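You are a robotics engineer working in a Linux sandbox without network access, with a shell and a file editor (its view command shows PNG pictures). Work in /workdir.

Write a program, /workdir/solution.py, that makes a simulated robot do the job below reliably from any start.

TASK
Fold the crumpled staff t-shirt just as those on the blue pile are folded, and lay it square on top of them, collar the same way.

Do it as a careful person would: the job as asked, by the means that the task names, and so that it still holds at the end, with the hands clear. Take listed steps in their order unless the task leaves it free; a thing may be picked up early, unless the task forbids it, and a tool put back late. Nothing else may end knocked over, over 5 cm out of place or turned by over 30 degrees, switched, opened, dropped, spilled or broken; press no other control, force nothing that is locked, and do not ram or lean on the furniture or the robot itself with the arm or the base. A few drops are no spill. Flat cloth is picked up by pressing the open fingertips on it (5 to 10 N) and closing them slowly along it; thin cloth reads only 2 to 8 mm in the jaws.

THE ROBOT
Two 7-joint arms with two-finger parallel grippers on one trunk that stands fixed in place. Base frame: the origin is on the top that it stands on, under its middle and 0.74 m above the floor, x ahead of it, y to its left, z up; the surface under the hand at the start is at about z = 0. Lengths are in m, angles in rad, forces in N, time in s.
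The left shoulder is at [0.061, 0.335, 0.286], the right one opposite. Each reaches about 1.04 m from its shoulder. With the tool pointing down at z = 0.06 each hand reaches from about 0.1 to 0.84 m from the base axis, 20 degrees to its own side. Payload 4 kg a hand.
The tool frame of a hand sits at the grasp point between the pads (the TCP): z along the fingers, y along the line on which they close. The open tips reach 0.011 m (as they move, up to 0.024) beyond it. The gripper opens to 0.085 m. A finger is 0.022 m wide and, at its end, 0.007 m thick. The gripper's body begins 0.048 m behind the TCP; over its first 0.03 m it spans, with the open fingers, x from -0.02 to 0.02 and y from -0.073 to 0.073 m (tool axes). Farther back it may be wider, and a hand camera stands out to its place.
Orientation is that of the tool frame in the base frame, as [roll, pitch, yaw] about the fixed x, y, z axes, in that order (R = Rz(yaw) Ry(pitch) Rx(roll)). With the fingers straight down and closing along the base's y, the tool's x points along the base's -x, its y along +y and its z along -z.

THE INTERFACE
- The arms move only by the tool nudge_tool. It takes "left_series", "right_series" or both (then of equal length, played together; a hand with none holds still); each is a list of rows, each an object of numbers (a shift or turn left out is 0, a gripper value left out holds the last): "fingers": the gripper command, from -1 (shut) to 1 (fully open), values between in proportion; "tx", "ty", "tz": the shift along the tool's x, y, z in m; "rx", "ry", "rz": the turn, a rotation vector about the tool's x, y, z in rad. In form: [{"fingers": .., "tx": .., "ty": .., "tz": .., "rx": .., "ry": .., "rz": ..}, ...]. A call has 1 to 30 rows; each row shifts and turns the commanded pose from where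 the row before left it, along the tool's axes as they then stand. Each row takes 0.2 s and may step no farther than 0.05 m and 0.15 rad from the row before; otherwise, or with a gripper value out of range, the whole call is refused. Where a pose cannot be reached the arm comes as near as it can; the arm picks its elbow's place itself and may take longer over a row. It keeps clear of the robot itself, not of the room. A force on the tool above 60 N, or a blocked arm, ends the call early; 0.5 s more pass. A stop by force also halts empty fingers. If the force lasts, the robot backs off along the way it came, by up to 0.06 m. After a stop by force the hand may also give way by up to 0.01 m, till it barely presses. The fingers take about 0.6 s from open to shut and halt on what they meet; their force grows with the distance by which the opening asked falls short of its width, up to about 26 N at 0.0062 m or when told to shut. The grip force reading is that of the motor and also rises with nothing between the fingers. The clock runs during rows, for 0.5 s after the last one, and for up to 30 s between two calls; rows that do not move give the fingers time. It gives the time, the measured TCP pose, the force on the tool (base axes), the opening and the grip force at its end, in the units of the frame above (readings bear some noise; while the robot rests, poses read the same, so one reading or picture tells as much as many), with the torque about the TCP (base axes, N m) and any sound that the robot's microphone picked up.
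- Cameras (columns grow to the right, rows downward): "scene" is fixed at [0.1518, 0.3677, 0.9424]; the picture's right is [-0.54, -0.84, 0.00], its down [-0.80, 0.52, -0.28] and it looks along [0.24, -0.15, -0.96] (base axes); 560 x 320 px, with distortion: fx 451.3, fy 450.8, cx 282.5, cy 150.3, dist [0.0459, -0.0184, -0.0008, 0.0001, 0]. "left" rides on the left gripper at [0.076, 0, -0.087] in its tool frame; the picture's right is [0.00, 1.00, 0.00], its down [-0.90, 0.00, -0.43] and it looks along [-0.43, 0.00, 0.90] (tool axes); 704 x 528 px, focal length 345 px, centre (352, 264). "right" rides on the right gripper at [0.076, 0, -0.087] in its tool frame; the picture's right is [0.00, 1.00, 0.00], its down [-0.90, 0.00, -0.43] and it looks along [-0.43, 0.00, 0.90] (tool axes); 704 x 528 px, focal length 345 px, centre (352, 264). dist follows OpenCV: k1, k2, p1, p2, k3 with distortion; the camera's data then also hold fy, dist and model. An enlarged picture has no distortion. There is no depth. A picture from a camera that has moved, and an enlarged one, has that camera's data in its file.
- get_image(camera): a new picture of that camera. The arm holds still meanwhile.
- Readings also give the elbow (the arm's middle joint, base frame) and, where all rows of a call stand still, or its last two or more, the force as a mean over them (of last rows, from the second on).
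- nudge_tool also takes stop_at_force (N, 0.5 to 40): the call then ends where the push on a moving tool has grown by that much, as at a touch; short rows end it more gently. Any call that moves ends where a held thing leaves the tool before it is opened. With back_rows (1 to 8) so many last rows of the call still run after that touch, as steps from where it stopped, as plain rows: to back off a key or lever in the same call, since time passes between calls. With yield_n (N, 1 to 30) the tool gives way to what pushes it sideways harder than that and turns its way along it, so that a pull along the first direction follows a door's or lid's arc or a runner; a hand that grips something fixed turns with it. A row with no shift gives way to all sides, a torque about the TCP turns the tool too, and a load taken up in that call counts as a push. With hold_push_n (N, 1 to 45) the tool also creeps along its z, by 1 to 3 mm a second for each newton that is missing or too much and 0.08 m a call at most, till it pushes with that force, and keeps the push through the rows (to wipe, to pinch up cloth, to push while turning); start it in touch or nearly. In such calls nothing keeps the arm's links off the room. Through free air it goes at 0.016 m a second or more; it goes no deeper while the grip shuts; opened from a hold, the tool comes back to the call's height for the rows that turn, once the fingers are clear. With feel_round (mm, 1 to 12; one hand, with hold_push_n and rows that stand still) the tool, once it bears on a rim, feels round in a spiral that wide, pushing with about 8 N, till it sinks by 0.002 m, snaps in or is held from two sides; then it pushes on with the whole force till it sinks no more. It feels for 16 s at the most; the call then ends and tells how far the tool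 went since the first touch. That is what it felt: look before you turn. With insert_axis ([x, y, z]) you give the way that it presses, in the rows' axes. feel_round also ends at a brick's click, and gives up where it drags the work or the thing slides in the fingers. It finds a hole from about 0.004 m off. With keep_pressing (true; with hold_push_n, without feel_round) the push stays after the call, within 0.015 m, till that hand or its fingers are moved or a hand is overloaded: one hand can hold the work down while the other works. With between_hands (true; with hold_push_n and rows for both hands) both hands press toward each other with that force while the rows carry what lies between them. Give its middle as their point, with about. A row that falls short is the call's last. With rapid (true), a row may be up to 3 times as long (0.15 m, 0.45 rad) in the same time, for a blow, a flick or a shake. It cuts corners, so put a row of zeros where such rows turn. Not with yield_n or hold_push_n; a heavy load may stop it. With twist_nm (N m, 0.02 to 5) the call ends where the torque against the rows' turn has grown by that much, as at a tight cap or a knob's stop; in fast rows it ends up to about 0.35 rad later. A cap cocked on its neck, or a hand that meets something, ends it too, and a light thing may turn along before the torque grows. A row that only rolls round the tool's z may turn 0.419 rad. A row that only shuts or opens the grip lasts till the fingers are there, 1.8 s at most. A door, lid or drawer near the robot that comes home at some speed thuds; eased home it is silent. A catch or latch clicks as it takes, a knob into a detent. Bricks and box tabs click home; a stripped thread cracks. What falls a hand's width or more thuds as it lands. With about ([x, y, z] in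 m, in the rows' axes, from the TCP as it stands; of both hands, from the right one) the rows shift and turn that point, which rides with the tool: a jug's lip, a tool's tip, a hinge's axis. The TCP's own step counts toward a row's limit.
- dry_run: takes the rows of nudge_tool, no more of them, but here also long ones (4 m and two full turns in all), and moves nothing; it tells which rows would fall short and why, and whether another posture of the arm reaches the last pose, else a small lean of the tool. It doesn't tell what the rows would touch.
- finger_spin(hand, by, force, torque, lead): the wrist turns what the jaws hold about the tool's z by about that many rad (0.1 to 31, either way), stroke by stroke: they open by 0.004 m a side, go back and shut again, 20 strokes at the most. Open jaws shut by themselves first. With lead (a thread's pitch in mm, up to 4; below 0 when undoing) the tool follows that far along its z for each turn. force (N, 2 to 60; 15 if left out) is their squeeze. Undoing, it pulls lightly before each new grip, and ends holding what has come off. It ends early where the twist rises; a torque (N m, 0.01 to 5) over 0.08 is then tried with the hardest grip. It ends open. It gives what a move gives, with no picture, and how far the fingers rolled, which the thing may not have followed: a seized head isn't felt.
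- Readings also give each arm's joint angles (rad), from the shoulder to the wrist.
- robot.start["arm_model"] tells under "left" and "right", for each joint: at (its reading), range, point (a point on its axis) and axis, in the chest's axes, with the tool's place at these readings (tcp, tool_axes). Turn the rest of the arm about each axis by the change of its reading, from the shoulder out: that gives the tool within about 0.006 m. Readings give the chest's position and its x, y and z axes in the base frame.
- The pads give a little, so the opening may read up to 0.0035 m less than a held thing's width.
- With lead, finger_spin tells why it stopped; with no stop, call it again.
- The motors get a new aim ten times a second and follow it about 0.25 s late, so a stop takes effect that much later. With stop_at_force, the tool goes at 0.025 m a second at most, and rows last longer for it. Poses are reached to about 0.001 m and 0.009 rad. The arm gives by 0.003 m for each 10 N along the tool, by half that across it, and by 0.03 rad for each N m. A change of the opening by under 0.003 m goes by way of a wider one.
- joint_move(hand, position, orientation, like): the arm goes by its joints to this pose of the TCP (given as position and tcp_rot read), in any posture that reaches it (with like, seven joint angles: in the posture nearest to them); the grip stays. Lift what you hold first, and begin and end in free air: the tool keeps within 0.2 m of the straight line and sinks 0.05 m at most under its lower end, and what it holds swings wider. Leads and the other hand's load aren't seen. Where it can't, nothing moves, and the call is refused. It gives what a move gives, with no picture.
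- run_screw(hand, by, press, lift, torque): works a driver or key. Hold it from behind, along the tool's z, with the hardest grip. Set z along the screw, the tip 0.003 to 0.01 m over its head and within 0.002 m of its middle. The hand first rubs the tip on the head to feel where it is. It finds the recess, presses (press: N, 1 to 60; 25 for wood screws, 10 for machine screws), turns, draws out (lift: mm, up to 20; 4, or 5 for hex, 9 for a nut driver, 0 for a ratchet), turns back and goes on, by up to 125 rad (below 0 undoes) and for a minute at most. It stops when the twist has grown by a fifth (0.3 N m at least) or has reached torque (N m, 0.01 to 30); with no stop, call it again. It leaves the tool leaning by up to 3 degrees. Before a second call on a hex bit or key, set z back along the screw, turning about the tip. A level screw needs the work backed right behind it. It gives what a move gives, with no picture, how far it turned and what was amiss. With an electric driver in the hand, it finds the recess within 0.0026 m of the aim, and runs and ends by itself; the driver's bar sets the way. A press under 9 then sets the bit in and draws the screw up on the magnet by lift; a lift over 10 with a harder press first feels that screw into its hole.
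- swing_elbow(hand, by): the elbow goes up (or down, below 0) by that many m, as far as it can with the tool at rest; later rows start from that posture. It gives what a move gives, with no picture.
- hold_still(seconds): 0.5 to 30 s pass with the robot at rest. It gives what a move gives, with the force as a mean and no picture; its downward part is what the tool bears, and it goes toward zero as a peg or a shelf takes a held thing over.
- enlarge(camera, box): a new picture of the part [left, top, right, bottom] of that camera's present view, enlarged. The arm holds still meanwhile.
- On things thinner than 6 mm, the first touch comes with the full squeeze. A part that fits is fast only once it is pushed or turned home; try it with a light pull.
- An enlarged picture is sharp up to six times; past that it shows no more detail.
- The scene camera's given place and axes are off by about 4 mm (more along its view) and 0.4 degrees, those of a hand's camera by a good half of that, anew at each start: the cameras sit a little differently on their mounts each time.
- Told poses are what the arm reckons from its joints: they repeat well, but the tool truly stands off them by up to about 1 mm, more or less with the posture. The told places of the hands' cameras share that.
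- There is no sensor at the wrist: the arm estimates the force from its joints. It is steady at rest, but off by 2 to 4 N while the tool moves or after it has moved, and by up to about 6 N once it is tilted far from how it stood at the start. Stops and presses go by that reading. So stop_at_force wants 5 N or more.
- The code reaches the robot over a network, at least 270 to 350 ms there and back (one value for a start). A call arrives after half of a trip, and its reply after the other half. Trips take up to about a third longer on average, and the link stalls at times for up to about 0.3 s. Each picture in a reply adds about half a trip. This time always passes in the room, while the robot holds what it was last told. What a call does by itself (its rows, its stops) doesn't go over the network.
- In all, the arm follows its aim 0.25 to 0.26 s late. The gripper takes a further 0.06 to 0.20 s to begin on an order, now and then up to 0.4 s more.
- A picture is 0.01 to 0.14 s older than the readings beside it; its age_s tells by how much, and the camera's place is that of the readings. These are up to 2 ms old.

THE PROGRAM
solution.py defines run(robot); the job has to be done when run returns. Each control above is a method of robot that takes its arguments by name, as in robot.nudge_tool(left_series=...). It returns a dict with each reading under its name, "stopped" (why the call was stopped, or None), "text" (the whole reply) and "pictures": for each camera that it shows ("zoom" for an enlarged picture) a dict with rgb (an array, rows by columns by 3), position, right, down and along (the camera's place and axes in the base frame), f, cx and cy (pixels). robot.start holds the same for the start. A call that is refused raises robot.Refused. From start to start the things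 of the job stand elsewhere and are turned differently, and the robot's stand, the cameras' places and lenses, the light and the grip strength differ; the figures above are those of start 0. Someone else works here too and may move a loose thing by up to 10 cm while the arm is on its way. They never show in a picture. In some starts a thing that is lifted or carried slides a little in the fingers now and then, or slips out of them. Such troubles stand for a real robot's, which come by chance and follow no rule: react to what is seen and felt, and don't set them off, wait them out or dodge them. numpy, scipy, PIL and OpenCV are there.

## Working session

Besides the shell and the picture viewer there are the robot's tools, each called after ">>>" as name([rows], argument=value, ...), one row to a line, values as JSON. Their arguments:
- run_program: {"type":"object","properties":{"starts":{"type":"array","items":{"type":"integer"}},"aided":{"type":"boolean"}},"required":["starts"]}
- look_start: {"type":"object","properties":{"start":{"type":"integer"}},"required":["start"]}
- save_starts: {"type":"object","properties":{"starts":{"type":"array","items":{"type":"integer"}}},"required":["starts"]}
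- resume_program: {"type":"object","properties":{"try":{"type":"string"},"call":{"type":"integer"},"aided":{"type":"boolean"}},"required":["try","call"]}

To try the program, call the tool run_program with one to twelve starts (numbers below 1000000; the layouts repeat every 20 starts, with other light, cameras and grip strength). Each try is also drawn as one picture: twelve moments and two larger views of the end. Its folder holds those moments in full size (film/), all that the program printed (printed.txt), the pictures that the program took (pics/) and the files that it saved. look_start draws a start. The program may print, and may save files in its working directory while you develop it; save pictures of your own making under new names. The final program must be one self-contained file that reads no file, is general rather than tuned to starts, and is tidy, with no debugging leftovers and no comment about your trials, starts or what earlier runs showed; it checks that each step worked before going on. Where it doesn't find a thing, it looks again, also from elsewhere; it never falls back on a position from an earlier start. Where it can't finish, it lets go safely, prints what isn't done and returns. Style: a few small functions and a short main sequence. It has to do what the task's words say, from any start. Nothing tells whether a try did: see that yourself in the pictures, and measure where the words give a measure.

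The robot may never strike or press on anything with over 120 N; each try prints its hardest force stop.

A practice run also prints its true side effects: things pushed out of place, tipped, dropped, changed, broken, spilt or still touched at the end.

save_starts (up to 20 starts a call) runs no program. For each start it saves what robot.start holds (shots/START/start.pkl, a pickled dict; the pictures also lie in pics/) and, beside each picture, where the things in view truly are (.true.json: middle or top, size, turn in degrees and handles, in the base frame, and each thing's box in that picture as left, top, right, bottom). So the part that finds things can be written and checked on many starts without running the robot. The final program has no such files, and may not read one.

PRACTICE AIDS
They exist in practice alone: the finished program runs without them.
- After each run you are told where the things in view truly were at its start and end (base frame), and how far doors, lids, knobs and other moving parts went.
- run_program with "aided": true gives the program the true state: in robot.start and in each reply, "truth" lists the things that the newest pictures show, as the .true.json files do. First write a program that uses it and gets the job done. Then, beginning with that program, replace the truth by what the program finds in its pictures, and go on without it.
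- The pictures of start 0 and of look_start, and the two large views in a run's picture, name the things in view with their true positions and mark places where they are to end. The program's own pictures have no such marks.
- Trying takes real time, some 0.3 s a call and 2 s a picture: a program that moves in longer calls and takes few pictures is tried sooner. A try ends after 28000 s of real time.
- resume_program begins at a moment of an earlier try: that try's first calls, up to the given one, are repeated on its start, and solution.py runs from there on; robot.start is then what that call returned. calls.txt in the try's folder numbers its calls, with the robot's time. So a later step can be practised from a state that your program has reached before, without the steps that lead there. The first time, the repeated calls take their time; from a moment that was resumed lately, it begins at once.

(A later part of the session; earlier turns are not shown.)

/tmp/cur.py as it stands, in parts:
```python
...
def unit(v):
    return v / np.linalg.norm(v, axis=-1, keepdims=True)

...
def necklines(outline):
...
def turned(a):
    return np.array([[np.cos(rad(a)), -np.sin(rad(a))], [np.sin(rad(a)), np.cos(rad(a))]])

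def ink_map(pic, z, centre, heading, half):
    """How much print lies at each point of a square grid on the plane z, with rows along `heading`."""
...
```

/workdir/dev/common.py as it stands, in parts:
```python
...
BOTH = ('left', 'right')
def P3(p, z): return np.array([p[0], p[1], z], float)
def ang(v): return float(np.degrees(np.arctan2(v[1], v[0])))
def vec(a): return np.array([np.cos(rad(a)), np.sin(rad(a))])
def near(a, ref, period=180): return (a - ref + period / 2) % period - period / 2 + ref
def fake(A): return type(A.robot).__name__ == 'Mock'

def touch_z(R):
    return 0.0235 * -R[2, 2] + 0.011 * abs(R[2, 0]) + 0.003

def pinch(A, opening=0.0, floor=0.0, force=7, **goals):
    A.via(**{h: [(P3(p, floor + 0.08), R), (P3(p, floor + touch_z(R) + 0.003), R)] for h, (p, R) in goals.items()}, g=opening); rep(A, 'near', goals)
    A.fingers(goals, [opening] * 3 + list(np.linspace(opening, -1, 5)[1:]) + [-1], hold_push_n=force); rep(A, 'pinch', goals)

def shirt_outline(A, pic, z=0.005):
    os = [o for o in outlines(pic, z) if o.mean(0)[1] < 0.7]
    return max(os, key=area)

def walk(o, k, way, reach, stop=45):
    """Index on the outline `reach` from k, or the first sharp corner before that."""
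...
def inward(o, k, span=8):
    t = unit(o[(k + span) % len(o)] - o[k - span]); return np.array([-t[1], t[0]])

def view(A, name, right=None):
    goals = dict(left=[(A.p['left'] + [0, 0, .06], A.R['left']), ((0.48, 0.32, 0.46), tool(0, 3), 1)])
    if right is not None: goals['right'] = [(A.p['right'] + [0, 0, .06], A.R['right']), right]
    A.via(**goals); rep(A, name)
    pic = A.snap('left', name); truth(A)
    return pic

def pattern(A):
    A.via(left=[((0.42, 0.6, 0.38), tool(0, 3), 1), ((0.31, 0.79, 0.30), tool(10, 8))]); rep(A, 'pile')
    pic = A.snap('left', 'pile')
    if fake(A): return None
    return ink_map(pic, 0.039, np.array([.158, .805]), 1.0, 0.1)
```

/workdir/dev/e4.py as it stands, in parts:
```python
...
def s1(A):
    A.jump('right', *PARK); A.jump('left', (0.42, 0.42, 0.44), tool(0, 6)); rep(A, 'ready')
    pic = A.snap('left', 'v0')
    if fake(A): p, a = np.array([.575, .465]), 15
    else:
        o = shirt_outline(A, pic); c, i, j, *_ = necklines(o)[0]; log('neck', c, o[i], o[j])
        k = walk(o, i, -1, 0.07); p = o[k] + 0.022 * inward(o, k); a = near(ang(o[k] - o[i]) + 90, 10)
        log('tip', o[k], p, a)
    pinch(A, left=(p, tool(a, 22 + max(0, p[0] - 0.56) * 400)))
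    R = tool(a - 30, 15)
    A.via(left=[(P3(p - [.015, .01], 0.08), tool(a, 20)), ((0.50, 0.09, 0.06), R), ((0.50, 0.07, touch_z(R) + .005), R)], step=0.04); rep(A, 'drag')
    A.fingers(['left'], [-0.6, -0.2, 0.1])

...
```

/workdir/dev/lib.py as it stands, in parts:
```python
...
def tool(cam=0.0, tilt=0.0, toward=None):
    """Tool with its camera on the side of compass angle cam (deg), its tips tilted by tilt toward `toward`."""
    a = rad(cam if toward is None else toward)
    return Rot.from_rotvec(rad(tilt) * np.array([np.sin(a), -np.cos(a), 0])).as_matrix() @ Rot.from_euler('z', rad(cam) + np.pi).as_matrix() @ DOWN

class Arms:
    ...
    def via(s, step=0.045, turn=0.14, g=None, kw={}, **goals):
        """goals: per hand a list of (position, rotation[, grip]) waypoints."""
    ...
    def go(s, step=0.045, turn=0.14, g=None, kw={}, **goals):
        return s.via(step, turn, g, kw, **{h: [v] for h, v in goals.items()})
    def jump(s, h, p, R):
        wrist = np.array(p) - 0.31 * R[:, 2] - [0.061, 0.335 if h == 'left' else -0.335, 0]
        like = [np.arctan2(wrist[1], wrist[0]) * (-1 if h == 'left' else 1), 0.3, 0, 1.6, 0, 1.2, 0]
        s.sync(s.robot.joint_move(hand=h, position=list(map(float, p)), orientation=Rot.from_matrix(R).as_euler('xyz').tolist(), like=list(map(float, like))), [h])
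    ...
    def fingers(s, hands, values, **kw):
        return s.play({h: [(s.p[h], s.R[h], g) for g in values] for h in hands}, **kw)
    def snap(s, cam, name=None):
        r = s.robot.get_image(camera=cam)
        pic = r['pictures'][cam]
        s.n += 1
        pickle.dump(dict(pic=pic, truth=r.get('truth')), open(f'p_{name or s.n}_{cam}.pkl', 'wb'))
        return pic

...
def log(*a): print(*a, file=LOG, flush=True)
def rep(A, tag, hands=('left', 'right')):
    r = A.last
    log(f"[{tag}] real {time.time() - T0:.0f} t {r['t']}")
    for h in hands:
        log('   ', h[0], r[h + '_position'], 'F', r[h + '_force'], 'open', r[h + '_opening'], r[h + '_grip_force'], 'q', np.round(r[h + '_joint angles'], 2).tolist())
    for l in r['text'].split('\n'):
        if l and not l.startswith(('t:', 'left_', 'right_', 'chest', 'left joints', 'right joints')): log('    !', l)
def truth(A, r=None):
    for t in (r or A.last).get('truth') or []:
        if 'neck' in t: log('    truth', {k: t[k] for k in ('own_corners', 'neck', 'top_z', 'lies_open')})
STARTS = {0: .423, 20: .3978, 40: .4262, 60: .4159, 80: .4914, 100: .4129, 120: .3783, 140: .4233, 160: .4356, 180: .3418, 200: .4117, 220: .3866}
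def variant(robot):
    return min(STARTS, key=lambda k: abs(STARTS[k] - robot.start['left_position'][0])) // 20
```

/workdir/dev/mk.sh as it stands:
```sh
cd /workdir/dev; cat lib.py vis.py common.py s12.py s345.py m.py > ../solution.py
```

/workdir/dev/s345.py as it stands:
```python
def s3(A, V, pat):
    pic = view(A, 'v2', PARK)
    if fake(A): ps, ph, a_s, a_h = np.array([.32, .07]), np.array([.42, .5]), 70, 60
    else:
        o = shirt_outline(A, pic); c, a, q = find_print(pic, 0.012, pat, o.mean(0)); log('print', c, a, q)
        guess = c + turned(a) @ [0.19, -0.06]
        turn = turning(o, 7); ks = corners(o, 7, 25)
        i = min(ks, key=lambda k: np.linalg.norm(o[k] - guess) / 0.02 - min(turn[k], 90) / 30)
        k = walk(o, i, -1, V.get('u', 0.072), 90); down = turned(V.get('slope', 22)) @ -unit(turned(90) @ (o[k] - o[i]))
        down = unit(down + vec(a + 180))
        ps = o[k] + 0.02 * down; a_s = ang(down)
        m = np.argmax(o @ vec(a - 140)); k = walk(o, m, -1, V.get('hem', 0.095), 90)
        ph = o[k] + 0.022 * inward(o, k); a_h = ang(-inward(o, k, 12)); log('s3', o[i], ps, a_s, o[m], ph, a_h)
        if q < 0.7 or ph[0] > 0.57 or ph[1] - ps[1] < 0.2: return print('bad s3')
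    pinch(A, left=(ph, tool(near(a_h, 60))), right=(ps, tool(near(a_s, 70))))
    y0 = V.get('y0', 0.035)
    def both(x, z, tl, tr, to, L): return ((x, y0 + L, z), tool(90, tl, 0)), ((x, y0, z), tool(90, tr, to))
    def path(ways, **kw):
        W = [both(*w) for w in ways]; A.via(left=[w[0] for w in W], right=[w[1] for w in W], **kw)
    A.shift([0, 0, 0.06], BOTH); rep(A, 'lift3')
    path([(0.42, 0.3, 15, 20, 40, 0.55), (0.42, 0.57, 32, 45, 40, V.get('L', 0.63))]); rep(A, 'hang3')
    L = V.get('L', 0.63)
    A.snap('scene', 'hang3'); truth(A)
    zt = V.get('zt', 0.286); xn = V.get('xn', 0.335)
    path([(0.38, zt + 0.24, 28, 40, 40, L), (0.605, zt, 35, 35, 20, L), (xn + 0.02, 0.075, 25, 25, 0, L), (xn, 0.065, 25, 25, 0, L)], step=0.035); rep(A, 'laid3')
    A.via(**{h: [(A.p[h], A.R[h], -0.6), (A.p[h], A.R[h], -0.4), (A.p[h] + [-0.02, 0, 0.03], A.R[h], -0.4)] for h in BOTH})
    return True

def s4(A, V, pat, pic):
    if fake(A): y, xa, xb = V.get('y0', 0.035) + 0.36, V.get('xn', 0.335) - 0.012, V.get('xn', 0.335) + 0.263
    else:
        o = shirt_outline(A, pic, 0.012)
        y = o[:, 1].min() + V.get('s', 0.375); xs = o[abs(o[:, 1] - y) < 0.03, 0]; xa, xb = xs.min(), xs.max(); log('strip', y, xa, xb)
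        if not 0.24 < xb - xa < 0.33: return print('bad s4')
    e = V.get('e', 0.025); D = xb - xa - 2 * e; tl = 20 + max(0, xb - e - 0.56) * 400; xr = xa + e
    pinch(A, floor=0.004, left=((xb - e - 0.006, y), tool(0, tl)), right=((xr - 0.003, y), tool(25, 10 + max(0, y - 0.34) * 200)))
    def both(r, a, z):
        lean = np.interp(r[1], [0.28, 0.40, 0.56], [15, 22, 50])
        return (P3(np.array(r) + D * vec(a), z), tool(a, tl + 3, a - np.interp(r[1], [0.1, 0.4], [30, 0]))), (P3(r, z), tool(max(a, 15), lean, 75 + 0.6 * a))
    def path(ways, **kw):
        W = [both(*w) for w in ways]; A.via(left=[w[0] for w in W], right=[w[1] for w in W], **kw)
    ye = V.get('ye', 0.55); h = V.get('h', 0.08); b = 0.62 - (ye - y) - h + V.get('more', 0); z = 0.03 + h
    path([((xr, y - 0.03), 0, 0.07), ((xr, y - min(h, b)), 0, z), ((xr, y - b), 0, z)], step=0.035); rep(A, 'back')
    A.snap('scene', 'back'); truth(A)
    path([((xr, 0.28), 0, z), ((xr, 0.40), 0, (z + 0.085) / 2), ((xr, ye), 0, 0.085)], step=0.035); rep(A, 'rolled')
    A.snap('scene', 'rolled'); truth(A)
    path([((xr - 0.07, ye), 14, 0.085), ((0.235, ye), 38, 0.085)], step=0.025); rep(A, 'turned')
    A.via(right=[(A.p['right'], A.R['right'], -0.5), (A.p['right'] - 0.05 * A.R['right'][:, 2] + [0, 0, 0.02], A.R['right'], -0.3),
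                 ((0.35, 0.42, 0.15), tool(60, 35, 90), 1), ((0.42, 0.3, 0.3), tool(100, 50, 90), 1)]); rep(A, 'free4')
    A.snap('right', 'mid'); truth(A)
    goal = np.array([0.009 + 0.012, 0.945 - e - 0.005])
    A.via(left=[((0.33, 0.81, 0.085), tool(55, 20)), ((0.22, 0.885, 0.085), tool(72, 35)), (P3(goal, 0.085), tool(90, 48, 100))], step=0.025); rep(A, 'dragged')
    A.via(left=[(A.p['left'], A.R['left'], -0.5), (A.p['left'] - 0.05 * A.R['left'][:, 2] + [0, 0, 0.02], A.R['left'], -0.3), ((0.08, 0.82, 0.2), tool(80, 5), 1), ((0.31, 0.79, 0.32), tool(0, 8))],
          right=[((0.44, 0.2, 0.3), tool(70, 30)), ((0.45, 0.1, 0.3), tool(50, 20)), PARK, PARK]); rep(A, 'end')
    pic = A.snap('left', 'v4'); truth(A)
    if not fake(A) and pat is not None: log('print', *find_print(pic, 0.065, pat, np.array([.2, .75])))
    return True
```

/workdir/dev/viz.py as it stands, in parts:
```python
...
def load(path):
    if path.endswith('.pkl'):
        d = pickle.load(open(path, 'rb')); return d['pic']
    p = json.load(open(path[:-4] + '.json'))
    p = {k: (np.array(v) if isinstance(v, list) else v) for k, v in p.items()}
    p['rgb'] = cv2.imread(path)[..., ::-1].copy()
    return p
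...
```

View /workdir/dev/o.png

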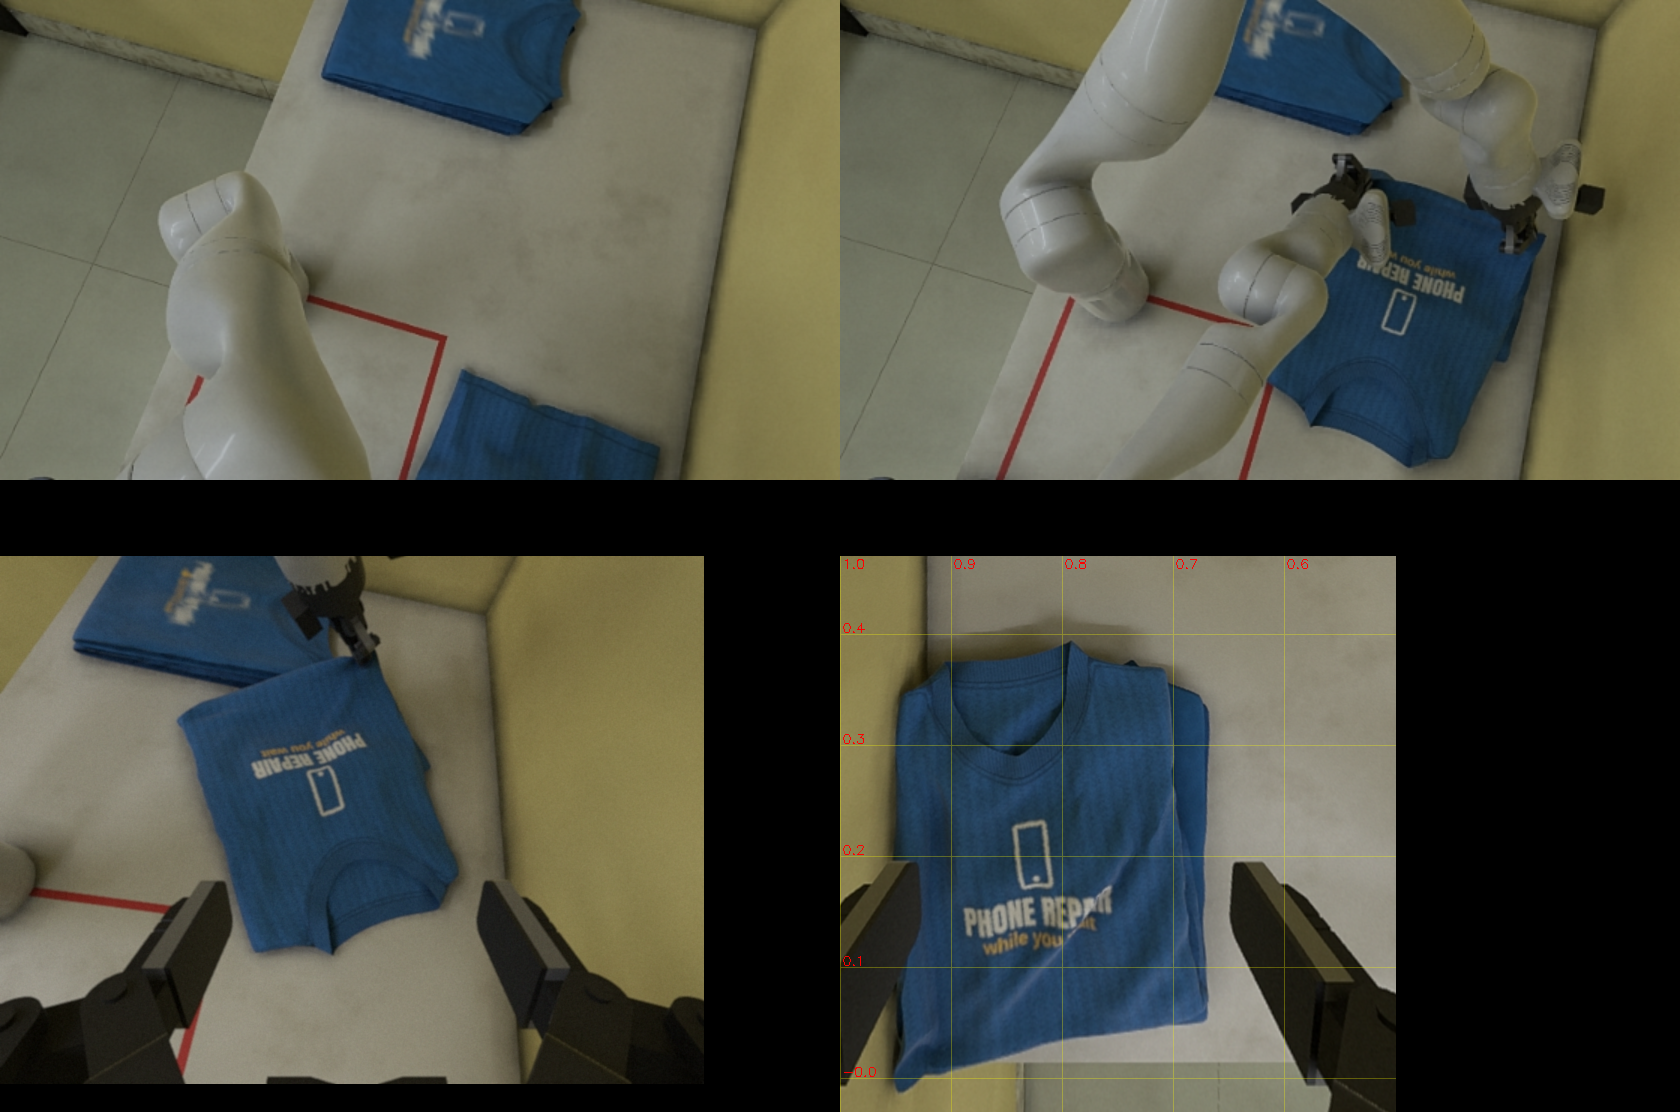

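```bash
cd /workdir/dev; python3 - <<'E'
import pickle
for i in range(20):
    s=pickle.load(open(f'/workdir/shots/{i}/start.pkl','rb')); print(i, s['left_position'][0], end='; ')
s=open('lib.py').read()
a=s.index('STARTS = {')
keys={i: pickle.load(open(f'/workdir/shots/{i}/start.pkl','rb'))['left_position'][:2] for i in range(1,13)}
s=s[:a]+f'''STARTS = {keys}
def variant(robot):
    return min(STARTS, key=lambda k: np.linalg.norm(np.array(STARTS[k]) - robot.start['left_position'][:2])) - 1
'''
open('lib.py','w').write(s)
s=open('common.py').read()
a=s.index('def pinch'); b=s.index('def shirt_outline')
s=s[:a]+'''SHOULDER = dict(left=np.array([0.061, 0.335, 0.286]), right=np.array([0.061, -0.335, 0.286]))
WALLS = np.array([0.645, 0.945])
def upright(h, p, cam, least=0):
    for tilt in range(least, 55, 2):
        R = tool(cam, tilt); tcp = P3(p, 0.03)
        if ((tcp + R @ [0.076, 0, -0.087])[:2] < WALLS - 0.036).all() and np.linalg.norm(tcp - 0.31 * R[:, 2] - SHOULDER[h]) < 0.715: break
    return R

def pinch(A, opening=0.0, floor=0.0, force=7, **goals):
    at = {h: (P3(p, floor + touch_z(R) - 0.002) - 0.006 * R[:, 2], R) for h, (p, R) in goals.items()}
    A.via(**{h: [(p + [0, 0, 0.06], R), (p, R)] for h, (p, R) in at.items()}, g=opening); rep(A, 'near', goals)
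    A.fingers(goals, [opening] * 3 + list(np.linspace(opening, -1, 4)[1:]), hold_push_n=force); rep(A, 'pinch', goals)

'''+s[b:s.index('def pattern')]+'''def pattern(A):
    A.via(left=[((0.42, 0.55, 0.35), tool(90)), ((0.31, 0.79, 0.32), tool(0, 8))], right=[((0.42, -0.04, 0.32), tool(105)), PARK]); rep(A, 'pile')
    pic = A.snap('left', 'pile')
    if fake(A): return None
    return ink_map(pic, 0.039, np.array([.158, .805]), 1.0, 0.1)
'''
open('common.py','w').write(s)
E
cat > s12.py <<'E'
PARK = ((0.46, -0.08, 0.3), tool(35, 0))
def s1(A, V):
    A.jump('right', *PARK); A.jump('left', (0.48, 0.42, 0.44), tool(0, 3)); rep(A, 'ready')
    pic = A.snap('left', 'v0')
    if fake(A): p, a = np.array([.575, .465]), 15
    else:
        o = shirt_outline(A, pic, 0.012); c, i, j, *_ = necklines(o)[0]; log('neck', c, o[i], o[j])
        k = walk(o, i, -1, 0.07); a = ang(o[i] - o[j]) + 26; p = o[k] + turned(a) @ V.get('tip', [-0.022, -0.008])
        log('tip', o[k], p, a)
    R0 = upright('left', p, a, 16); pinch(A, left=(p, R0))
    R = upright('left', (0.55, 0), a - 50, 10); x = V.get('x1', 0.55)
    A.via(left=[(P3(p - [.012, .012], 0.08), R0), ((x, 0.05, 0.06), R), ((x, 0.03, touch_z(R) + .006), R)], step=0.035); rep(A, 'drag')
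    A.fingers(['left'], [-0.2])

def s2(A, V):
    pic = view(A, 'v1')
    if fake(A): pl, pr, al, ar = np.array([.53, .37]), np.array([.55, .03]), 25, -30
    else:
        o = shirt_outline(A, pic); c, i, j, *_ = necklines(o)[0]; log('neck', c, o[i], o[j])
        if c > 15: return print('bad neck')
        kr, kl = walk(o, i, -1, 0.10, 60), walk(o, j, 1, V.get('seam', 0.16), 80)
        pr = o[kr] + 0.022 * inward(o, kr); pl = o[kl] + 0.017 * inward(o, kl)
        al = near(ang(-inward(o, kl, 12)), 20); ar = np.clip(near(ang(o[kr] - o[i]) + 90, -30), -50, 0)
        log('grips', pl, pr, al, ar)
    pinch(A, left=(pl, upright('left', pl, al)), right=(pr, upright('right', pr, ar)))
    D = np.linalg.norm(pl - pr) - V.get('slack', 0.015)
    def both(r, a, z, tl, tr, dz=0.03):
        r = np.array(r)
        return (P3(r + vec(a + 90) * D, z), tool(min(a, 40), tl)), (P3(r, z + dz), tool(a, tr))
    def path(ways, **kw):
        W = [both(*w) for w in ways]; A.via(left=[w[0] for w in W], right=[w[1] for w in W], **kw)
    path([(pr - [0.02, 0], 5, 0.12, 15, 15, 0.01), ((0.52, 0.15), 15, 0.4, 25, 45), ((0.55, 0.25), 25, 0.68, 40, 85), ((0.585, 0.35), 42, 0.68, 38, 90)]); rep(A, 'hang')
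    if not fake(A) and min(A.last['left_opening'], A.last['right_opening']) < 0.0008: return print('lost in s2')
    path([((0.585, 0.35), 45, 0.64, 32, 88), ((0.55, 0.14), 58, 0.40, 0, 50), ((0.575, 0.26), 58, 0.24, -5, 45, 0.02),
          ((0.573, 0.075), 74, 0.05, 0, 28, 0.0), ((0.572, 0.06), 74, 0.036, 0, 28, 0.0)], step=0.04); rep(A, 'laid')
    A.via(**{h: [(A.p[h], A.R[h], -0.1), (A.p[h] + P3(-0.03 * vec(72), 0.005), A.R[h], -0.1)] for h in BOTH})
    return True
E
python3 - <<'E'
s=open('/workdir/dev/s345.py').read()
s=s.replace("o.mean(0)); log('print', c, a, q)","o.mean(0), 0.28); log('print', c, a, q)")
s=s.replace("    pinch(A, left=(ph, tool(near(a_h, 60)))","    A.jump('right', *PARK)\n    pinch(A, left=(ph, tool(near(a_h, 60)))")
s=s.replace("""    A.snap('scene', 'hang3'); truth(A)
    zt = V.get('zt', 0.286); xn = V.get('xn', 0.335)
    path([(0.38, zt + 0.24, 28, 40, 40, L), (0.605, zt, 35, 35, 20, L), (xn + 0.02, 0.075, 25, 25, 0, L), (xn, 0.065, 25, 25, 0, L)], step=0.035); rep(A, 'laid3')
    A.via(**{h: [(A.p[h], A.R[h], -0.6), (A.p[h], A.R[h], -0.4), (A.p[h] + [-0.02, 0, 0.03], A.R[h], -0.4)] for h in BOTH})
""","""    if not fake(A) and min(A.last['left_opening'], A.last['right_opening']) < 0.0008: return print('lost in s3')
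    zt = V.get('zt', 0.286); xn = V.get('xn', 0.32); dr = V.get('dr', 0.02)
    W = [both(*w) for w in [(xn + 0.045, zt + 0.24, 28, 40, 40, L), (xn + 0.27, zt, 35, 35, 20, L), (xn + 0.02, 0.075, 25, 25, 0, L), (xn, 0.065, 25, 25, 0, L)]]
    A.via(left=[w[0] for w in W], right=[(np.array(w[1][0]) + d, w[1][1]) for w, d in zip(W, ([dr, 0, dr], [dr, 0, dr], [0, 0, -0.02], [0, 0, -0.02]))], step=0.035); rep(A, 'laid3')
    A.via(**{h: [(A.p[h], A.R[h], -0.4), (A.p[h] + [-0.02, 0, 0.03], A.R[h], -0.4)] for h in BOTH})
""")
s=s.replace("V.get('xn', 0.335) - 0.012, V.get('xn', 0.335) + 0.263","V.get('xn', 0.32) - 0.012, V.get('xn', 0.32) + 0.27").replace("V.get('y0', 0.035)","V.get('y0', 0.02)")
s=s.replace("if not 0.24 < xb - xa < 0.33","if not 0.23 < xb - xa < 0.34")
s=s.replace("    pinch(A, floor=0.004, left=((xb - e - 0.006, y), tool(0, tl)), right=((xr - 0.003, y), tool(25, 10 + max(0, y - 0.34) * 200)))","    A.jump('right', *PARK); A.jump('left', (0.48, 0.40, 0.35), tool(0, 10))\n    pinch(A, floor=0.004, left=((xb - e, y), tool(0, tl)), right=((xr, y), upright('right', (xr, y), 30, 10)))")
a=s.index("    ye = V.get('ye'"); b=s.index("    A.via(left=[(A.p['left'], A.R['left'], -0.5)")
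s=s[:a]+'''    ye = V.get('ye', 0.55); h = V.get('h', 0.2); b = V.get('b', 0.25); z = 0.025 + h
    path([((xr, y - 0.03), 0, 0.07), ((xr, y - min(b, 0.8 * h)), 0, V.get('zb', z)), ((xr, y - b - 0.001), 0, V.get('zb', z))], step=0.035); rep(A, 'back')
    path([((xr, 0.28), 0, z), ((xr, V.get('yd', 0.38)), 0, z), ((xr, ye), 0, 0.085)], step=0.035); rep(A, 'rolled')
    A.snap('scene', 'rolled'); truth(A)
    a = V.get('a', 42)
    path([((xr - 0.06, ye), 12, 0.085), ((0.228, ye), min(a, 36), 0.085), ((0.225, ye), a, 0.085)], step=0.025); rep(A, 'turned')
    A.via(right=[(A.p['right'], A.R['right'], -0.4), (A.p['right'] - 0.05 * A.R['right'][:, 2] + [0, 0, 0.02], A.R['right'], -0.3),
                 ((0.35, 0.42, 0.15), tool(60, 35, 90), 1), ((0.36, 0.36, 0.32), tool(100, 52, 95), 1)]); rep(A, 'free4')
    A.snap('right', 'mid'); truth(A)
    goal = np.array([0.009 + 0.018, 0.945 - e - 0.012]); p0 = A.p['left'][:2].copy(); side = turned(-90) @ unit(goal - p0) * V.get('bow', 0)
    for n, f in enumerate((0.33, 0.66, 1.0)):
        A.go(left=(P3(p0 + f * (goal - p0) + side * (f < 1), 0.085), tool(a + (90 - a) * f, 15 + 31 * f * f, a + (100 - a) * f)), step=0.025); rep(A, 'dragged', ['left'])
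        A.snap('right', f'd{n}'); truth(A)
'''+s[b:]
s=s.replace("        return (P3(np.array(r) + D * vec(a), z), tool(a, tl + 3,","        return (P3(np.array(r) + D * vec(a), z), tool(a, tl + 3 - min(a, 40) * 0.25,")
open('/workdir/dev/s345.py','w').write(s)
E
cat > m.py <<'E'
VARS = [dict(), dict(h=0.17, b=0.3, seam=0.19), dict(h=0.24, b=0.2, seam=0.13), dict(a=70, tip=[-0.028, -0.012]), dict(a=88, dr=0.01, seam=0.19), dict(h=0.22, zb=0.11, b=0.37, a=60),
        dict(bow=-0.02, dr=0.03, tip=[-0.018, -0.004]), dict(h=0.27, b=0.15, yd=0.36, x1=0.53), dict(a=88, h=0.22, zb=0.13, b=0.33, e=0.035, seam=0.14), dict(h=0.2, b=0.33, yd=0.34, e=0.035, L=0.61),
        dict(a=70, h=0.22, b=0.28, zt=0.296, slack=0.005), dict(h=0.14, b=0.35, seam=0.18, slack=0.025)]
def run(robot):
    A = Arms(robot); V = VARS[variant(robot)]; log(V)
    pat = pattern(A); s1(A, V)
    s2(A, V) and s3(A, V, pat) and s4(A, V, pat, view(A, 'v3', PARK))
E
sh mk.sh; python3 mock.py 1 2 3 4 5 6 7 8 9 10 11 12 | grep -v "sim time"
```

```text
0 0.423; 1 0.4096; 2 0.4276; 3 0.4151; 4 0.4293; 5 0.3643; 6 0.3719; 7 0.4453; 8 0.4835; 9 0.4171; 10 0.4074; 11 0.4275; 12 0.475; 13 0.3963; 14 0.4204; 15 0.3688; 16 0.4658; 17 0.5136; 18 0.4285; 19 0.41; === start 1
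=== start 2
=== start 3
=== start 4
   WARN call 35 {'right upper envelopes': 0.007, 'right straight': 0.3}
   WARN call 36 {'right upper envelopes': 0.007, 'right straight': 0.3}
=== start 5
   WARN call 35 {'right upper envelopes': -0.017, 'right straight': 0.13, 'right SHORT': 0.02}
   WARN call 36 {'right upper envelopes': -0.017, 'right straight': 0.13, 'right upper mast': -0.022, 'right upper pole': 0.009}
   WARN call 38 {'right upper mast': -0.007}
   WARN call 40 {'right upper mast': -0.007}
   WARN call 42 {'right upper mast': -0.007}
   WARN call 44 {'right upper mast': -0.008, 'right j6': 2.0}
=== start 6
   WARN call 33 {'Lfore-Rfore': 0.02}
=== start 7
=== start 8
   WARN call 33 {'Lfore-Rfore': 0.017}
=== start 9
   WARN call 32 {'Lplug-Rcam': 0.018}
   WARN call 33 {'Lplug-Rcam': 0.016}
   WARN call 35 {'right upper envelopes': -0.014, 'right straight': 0.09, 'right SHORT': 0.02}
   WARN call 36 {'right upper envelopes': -0.014, 'right straight': 0.09, 'right upper mast': -0.034, 'right upper pole': -0.006, 'right fore mast': 0.007}
   WARN call 38 {'right upper mast': -0.0, 'right upper pole': 0.006}
   WARN call 40 {'right upper mast': -0.0, 'right upper pole': 0.006}
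   WARN call 42 {'right upper mast': -0.0, 'right upper pole': 0.006}
   WARN call 44 {'right upper mast': 0.002, 'right upper pole': 0.003}
=== start 10
   WARN call 32 {'Lplug-Rcam': 0.017}
   WARN call 33 {'Lplug-Rcam': 0.016}
=== start 11
   WARN call 15 {'left j4': 2.47}
   WARN call 35 {'right upper envelopes': 0.007, 'right straight': 0.3}
   WARN call 36 {'right upper envelopes': 0.007, 'right straight': 0.3}
=== start 12
```

```bash
cd /workdir/dev; ls -la; cat mk.sh; wc -l *.py; cat lib.py
```

```text
total 11812
drwxr-xr-x 2 agent agent    4096 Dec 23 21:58 .
drwxr-xr-x 7 agent agent    4096 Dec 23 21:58 ..
-rw-r--r-- 1 agent agent 2578312 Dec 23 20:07 all_left.png
-rw-r--r-- 1 agent agent 2399656 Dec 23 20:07 all_right.png
-rw-r--r-- 1 agent agent 2770652 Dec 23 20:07 all_scene.png
-rw-r--r-- 1 agent agent    2483 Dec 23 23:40 common.py
-rw-r--r-- 1 agent agent    1023 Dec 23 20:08 e1.py
-rw-r--r-- 1 agent agent    1268 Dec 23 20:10 e2.py
-rw-r--r-- 1 agent agent    1822 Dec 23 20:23 e3.py
-rw-r--r-- 1 agent agent    4776 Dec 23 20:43 e4.py
-rw-r--r-- 1 agent agent     163 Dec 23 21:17 e5.py
-rw-r--r-- 1 agent agent    1974 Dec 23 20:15 kin.py
-rw-r--r-- 1 agent agent    4820 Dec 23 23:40 lib.py
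-rw-r--r-- 1 agent agent     659 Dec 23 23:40 m.py
-rw-r--r-- 1 agent agent      82 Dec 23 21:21 mk.sh
-rw-r--r-- 1 agent agent    7133 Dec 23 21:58 mock.py
-rw-r--r-- 1 agent agent 1703898 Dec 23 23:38 o.png
-rw-r--r-- 1 agent agent 2530078 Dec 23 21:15 o1.png
-rw-r--r-- 1 agent agent    2428 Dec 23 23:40 s12.py
-rw-r--r-- 1 agent agent    4902 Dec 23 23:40 s345.py
-rw-r--r-- 1 agent agent    1000 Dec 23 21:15 sh.py
-rw-r--r-- 1 agent agent     400 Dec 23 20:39 t.py
-rw-r--r-- 1 agent agent    1222 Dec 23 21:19 tp.py
-rw-r--r-- 1 agent agent     756 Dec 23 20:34 tv.py
-rw-r--r-- 1 agent agent    5190 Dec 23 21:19 vis.py
-rw-r--r-- 1 agent agent    2442 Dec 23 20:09 viz.py
cd /workdir/dev; cat lib.py vis.py common.py s12.py s345.py m.py > ../solution.py
   52 common.py
   15 e1.py
   18 e2.py
   25 e3.py
   77 e4.py
    4 e5.py
   39 kin.py
   91 lib.py
    7 m.py
  104 mock.py
   37 s12.py
   62 s345.py
   15 sh.py
    6 t.py
   21 tp.py
   18 tv.py
  105 vis.py
   36 viz.py
  732 total
import numpy as np, cv2, pickle, time
from scipy.spatial.transform import Rotation as Rot

DOWN = np.diag([-1.0, 1.0, -1.0])
rad = np.radians

def tool(cam=0.0, tilt=0.0, toward=None):
    """Tool with its camera on the side of compass angle cam (deg), its tips tilted by tilt toward `toward`."""
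    a = rad(cam if toward is None else toward)
    return Rot.from_rotvec(rad(tilt) * np.array([np.sin(a), -np.cos(a), 0])).as_matrix() @ Rot.from_euler('z', rad(cam) + np.pi).as_matrix() @ DOWN

class Arms:
    def __init__(s, robot):
        s.robot = robot
        s.last = robot.start
        s.n = 0
        s.p, s.R = {}, {}
        s.sync(robot.start)
    def sync(s, r, hands=('left', 'right')):
        s.last = r
        for h in hands:
            s.p[h] = np.array(r[h + '_position'], float)
            s.R[h] = Rot.from_euler('xyz', r[h + '_tcp_rot']).as_matrix()
    def rows(s, h, poses):
        p, R, out = s.p[h], s.R[h], []
        for q, Q, g in poses:
            t = R.T @ (q - p); w = Rot.from_matrix(R.T @ Q).as_rotvec()
            row = dict(zip(('tx','ty','tz','rx','ry','rz'), map(float, (*t, *w))))
            if g is not None: row['fingers'] = float(g)
            out.append(row); p, R = q, Q
        return out
    def play(s, paths, **kw):
        n = len(next(iter(paths.values())))
        for i in range(0, n, 30):
            args = {h + '_series': s.rows(h, P[i:i + 30]) for h, P in paths.items()}
            r = s.robot.nudge_tool(**args, **kw)
            s.sync(r, paths)
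            if r['stopped']:
                log('stopped', r['stopped']); break
        return r
    def via(s, step=0.045, turn=0.14, g=None, kw={}, **goals):
        """goals: per hand a list of (position, rotation[, grip]) waypoints."""
        paths = {h: [] for h in goals}; cur = {h: (s.p[h], s.R[h]) for h in goals}
        for i in range(len(next(iter(goals.values())))):
            n = 1
            for h in goals:
                p, R = goals[h][i][:2]
                n = max(n, np.linalg.norm(np.array(p) - cur[h][0]) / step, Rot.from_matrix(R @ cur[h][1].T).magnitude() / turn)
            n = int(np.ceil(n))
            for h in goals:
                p, R = goals[h][i][:2]; p = np.array(p, float); p0, R0 = cur[h]
                gg = goals[h][i][2] if len(goals[h][i]) > 2 else g
                w = Rot.from_matrix(R @ R0.T).as_rotvec()
                paths[h] += [(p0 + (p - p0) * k / n, Rot.from_rotvec(w * k / n).as_matrix() @ R0, gg) for k in range(1, n + 1)]
                cur[h] = p, R
        return s.play(paths, **kw)
    def go(s, step=0.045, turn=0.14, g=None, kw={}, **goals):
        return s.via(step, turn, g, kw, **{h: [v] for h, v in goals.items()})
    def jump(s, h, p, R):
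        wrist = np.array(p) - 0.31 * R[:, 2] - [0.061, 0.335 if h == 'left' else -0.335, 0]
        like = [np.arctan2(wrist[1], wrist[0]) * (-1 if h == 'left' else 1), 0.3, 0, 1.6, 0, 1.2, 0]
        s.sync(s.robot.joint_move(hand=h, position=list(map(float, p)), orientation=Rot.from_matrix(R).as_euler('xyz').tolist(), like=list(map(float, like))), [h])
    def elbows(s, hands=('left', 'right')):
        for h in hands: s.sync(s.robot.swing_elbow(hand=h, by=0.2), [h]); rep(s, 'elbow', [h])
    def shift(s, d, hands, **kw):
        return s.go(**{h: (s.p[h] + d, s.R[h]) for h in hands}, **kw)
    def fingers(s, hands, values, **kw):
        return s.play({h: [(s.p[h], s.R[h], g) for g in values] for h in hands}, **kw)
    def snap(s, cam, name=None):
        r = s.robot.get_image(camera=cam)
        pic = r['pictures'][cam]
        s.n += 1
        pickle.dump(dict(pic=pic, truth=r.get('truth')), open(f'p_{name or s.n}_{cam}.pkl', 'wb'))
        return pic

T0 = time.time()
LOG = open('log.txt', 'w')
def log(*a): print(*a, file=LOG, flush=True)
def rep(A, tag, hands=('left', 'right')):
    r = A.last
    log(f"[{tag}] real {time.time() - T0:.0f} t {r['t']}")
    for h in hands:
        log('   ', h[0], r[h + '_position'], 'F', r[h + '_force'], 'open', r[h + '_opening'], r[h + '_grip_force'], 'q', np.round(r[h + '_joint angles'], 2).tolist())
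    for l in r['text'].split('\n'):
        if l and not l.startswith(('t:', 'left_', 'right_', 'chest', 'left joints', 'right joints')): log('    !', l)
def truth(A, r=None):
    for t in (r or A.last).get('truth') or []:
        if 'neck' in t: log('    truth', {k: t[k] for k in ('own_corners', 'neck', 'top_z', 'lies_open')})
STARTS = {1: [0.4096, 0.475], 2: [0.4276, 0.4474], 3: [0.4151, 0.522], 4: [0.4293, 0.5725], 5: [0.3643, 0.5107], 6: [0.3719, 0.4396], 7: [0.4453, 0.6071], 8: [0.4835, 0.5578], 9: [0.4171, 0.6265], 10: [0.4074, 0.4502], 11: [0.4275, 0.6194], 12: [0.475, 0.5019]}
def variant(robot):
    return min(STARTS, key=lambda k: np.linalg.norm(np.array(STARTS[k]) - robot.start['left_position'][:2])) - 1
```

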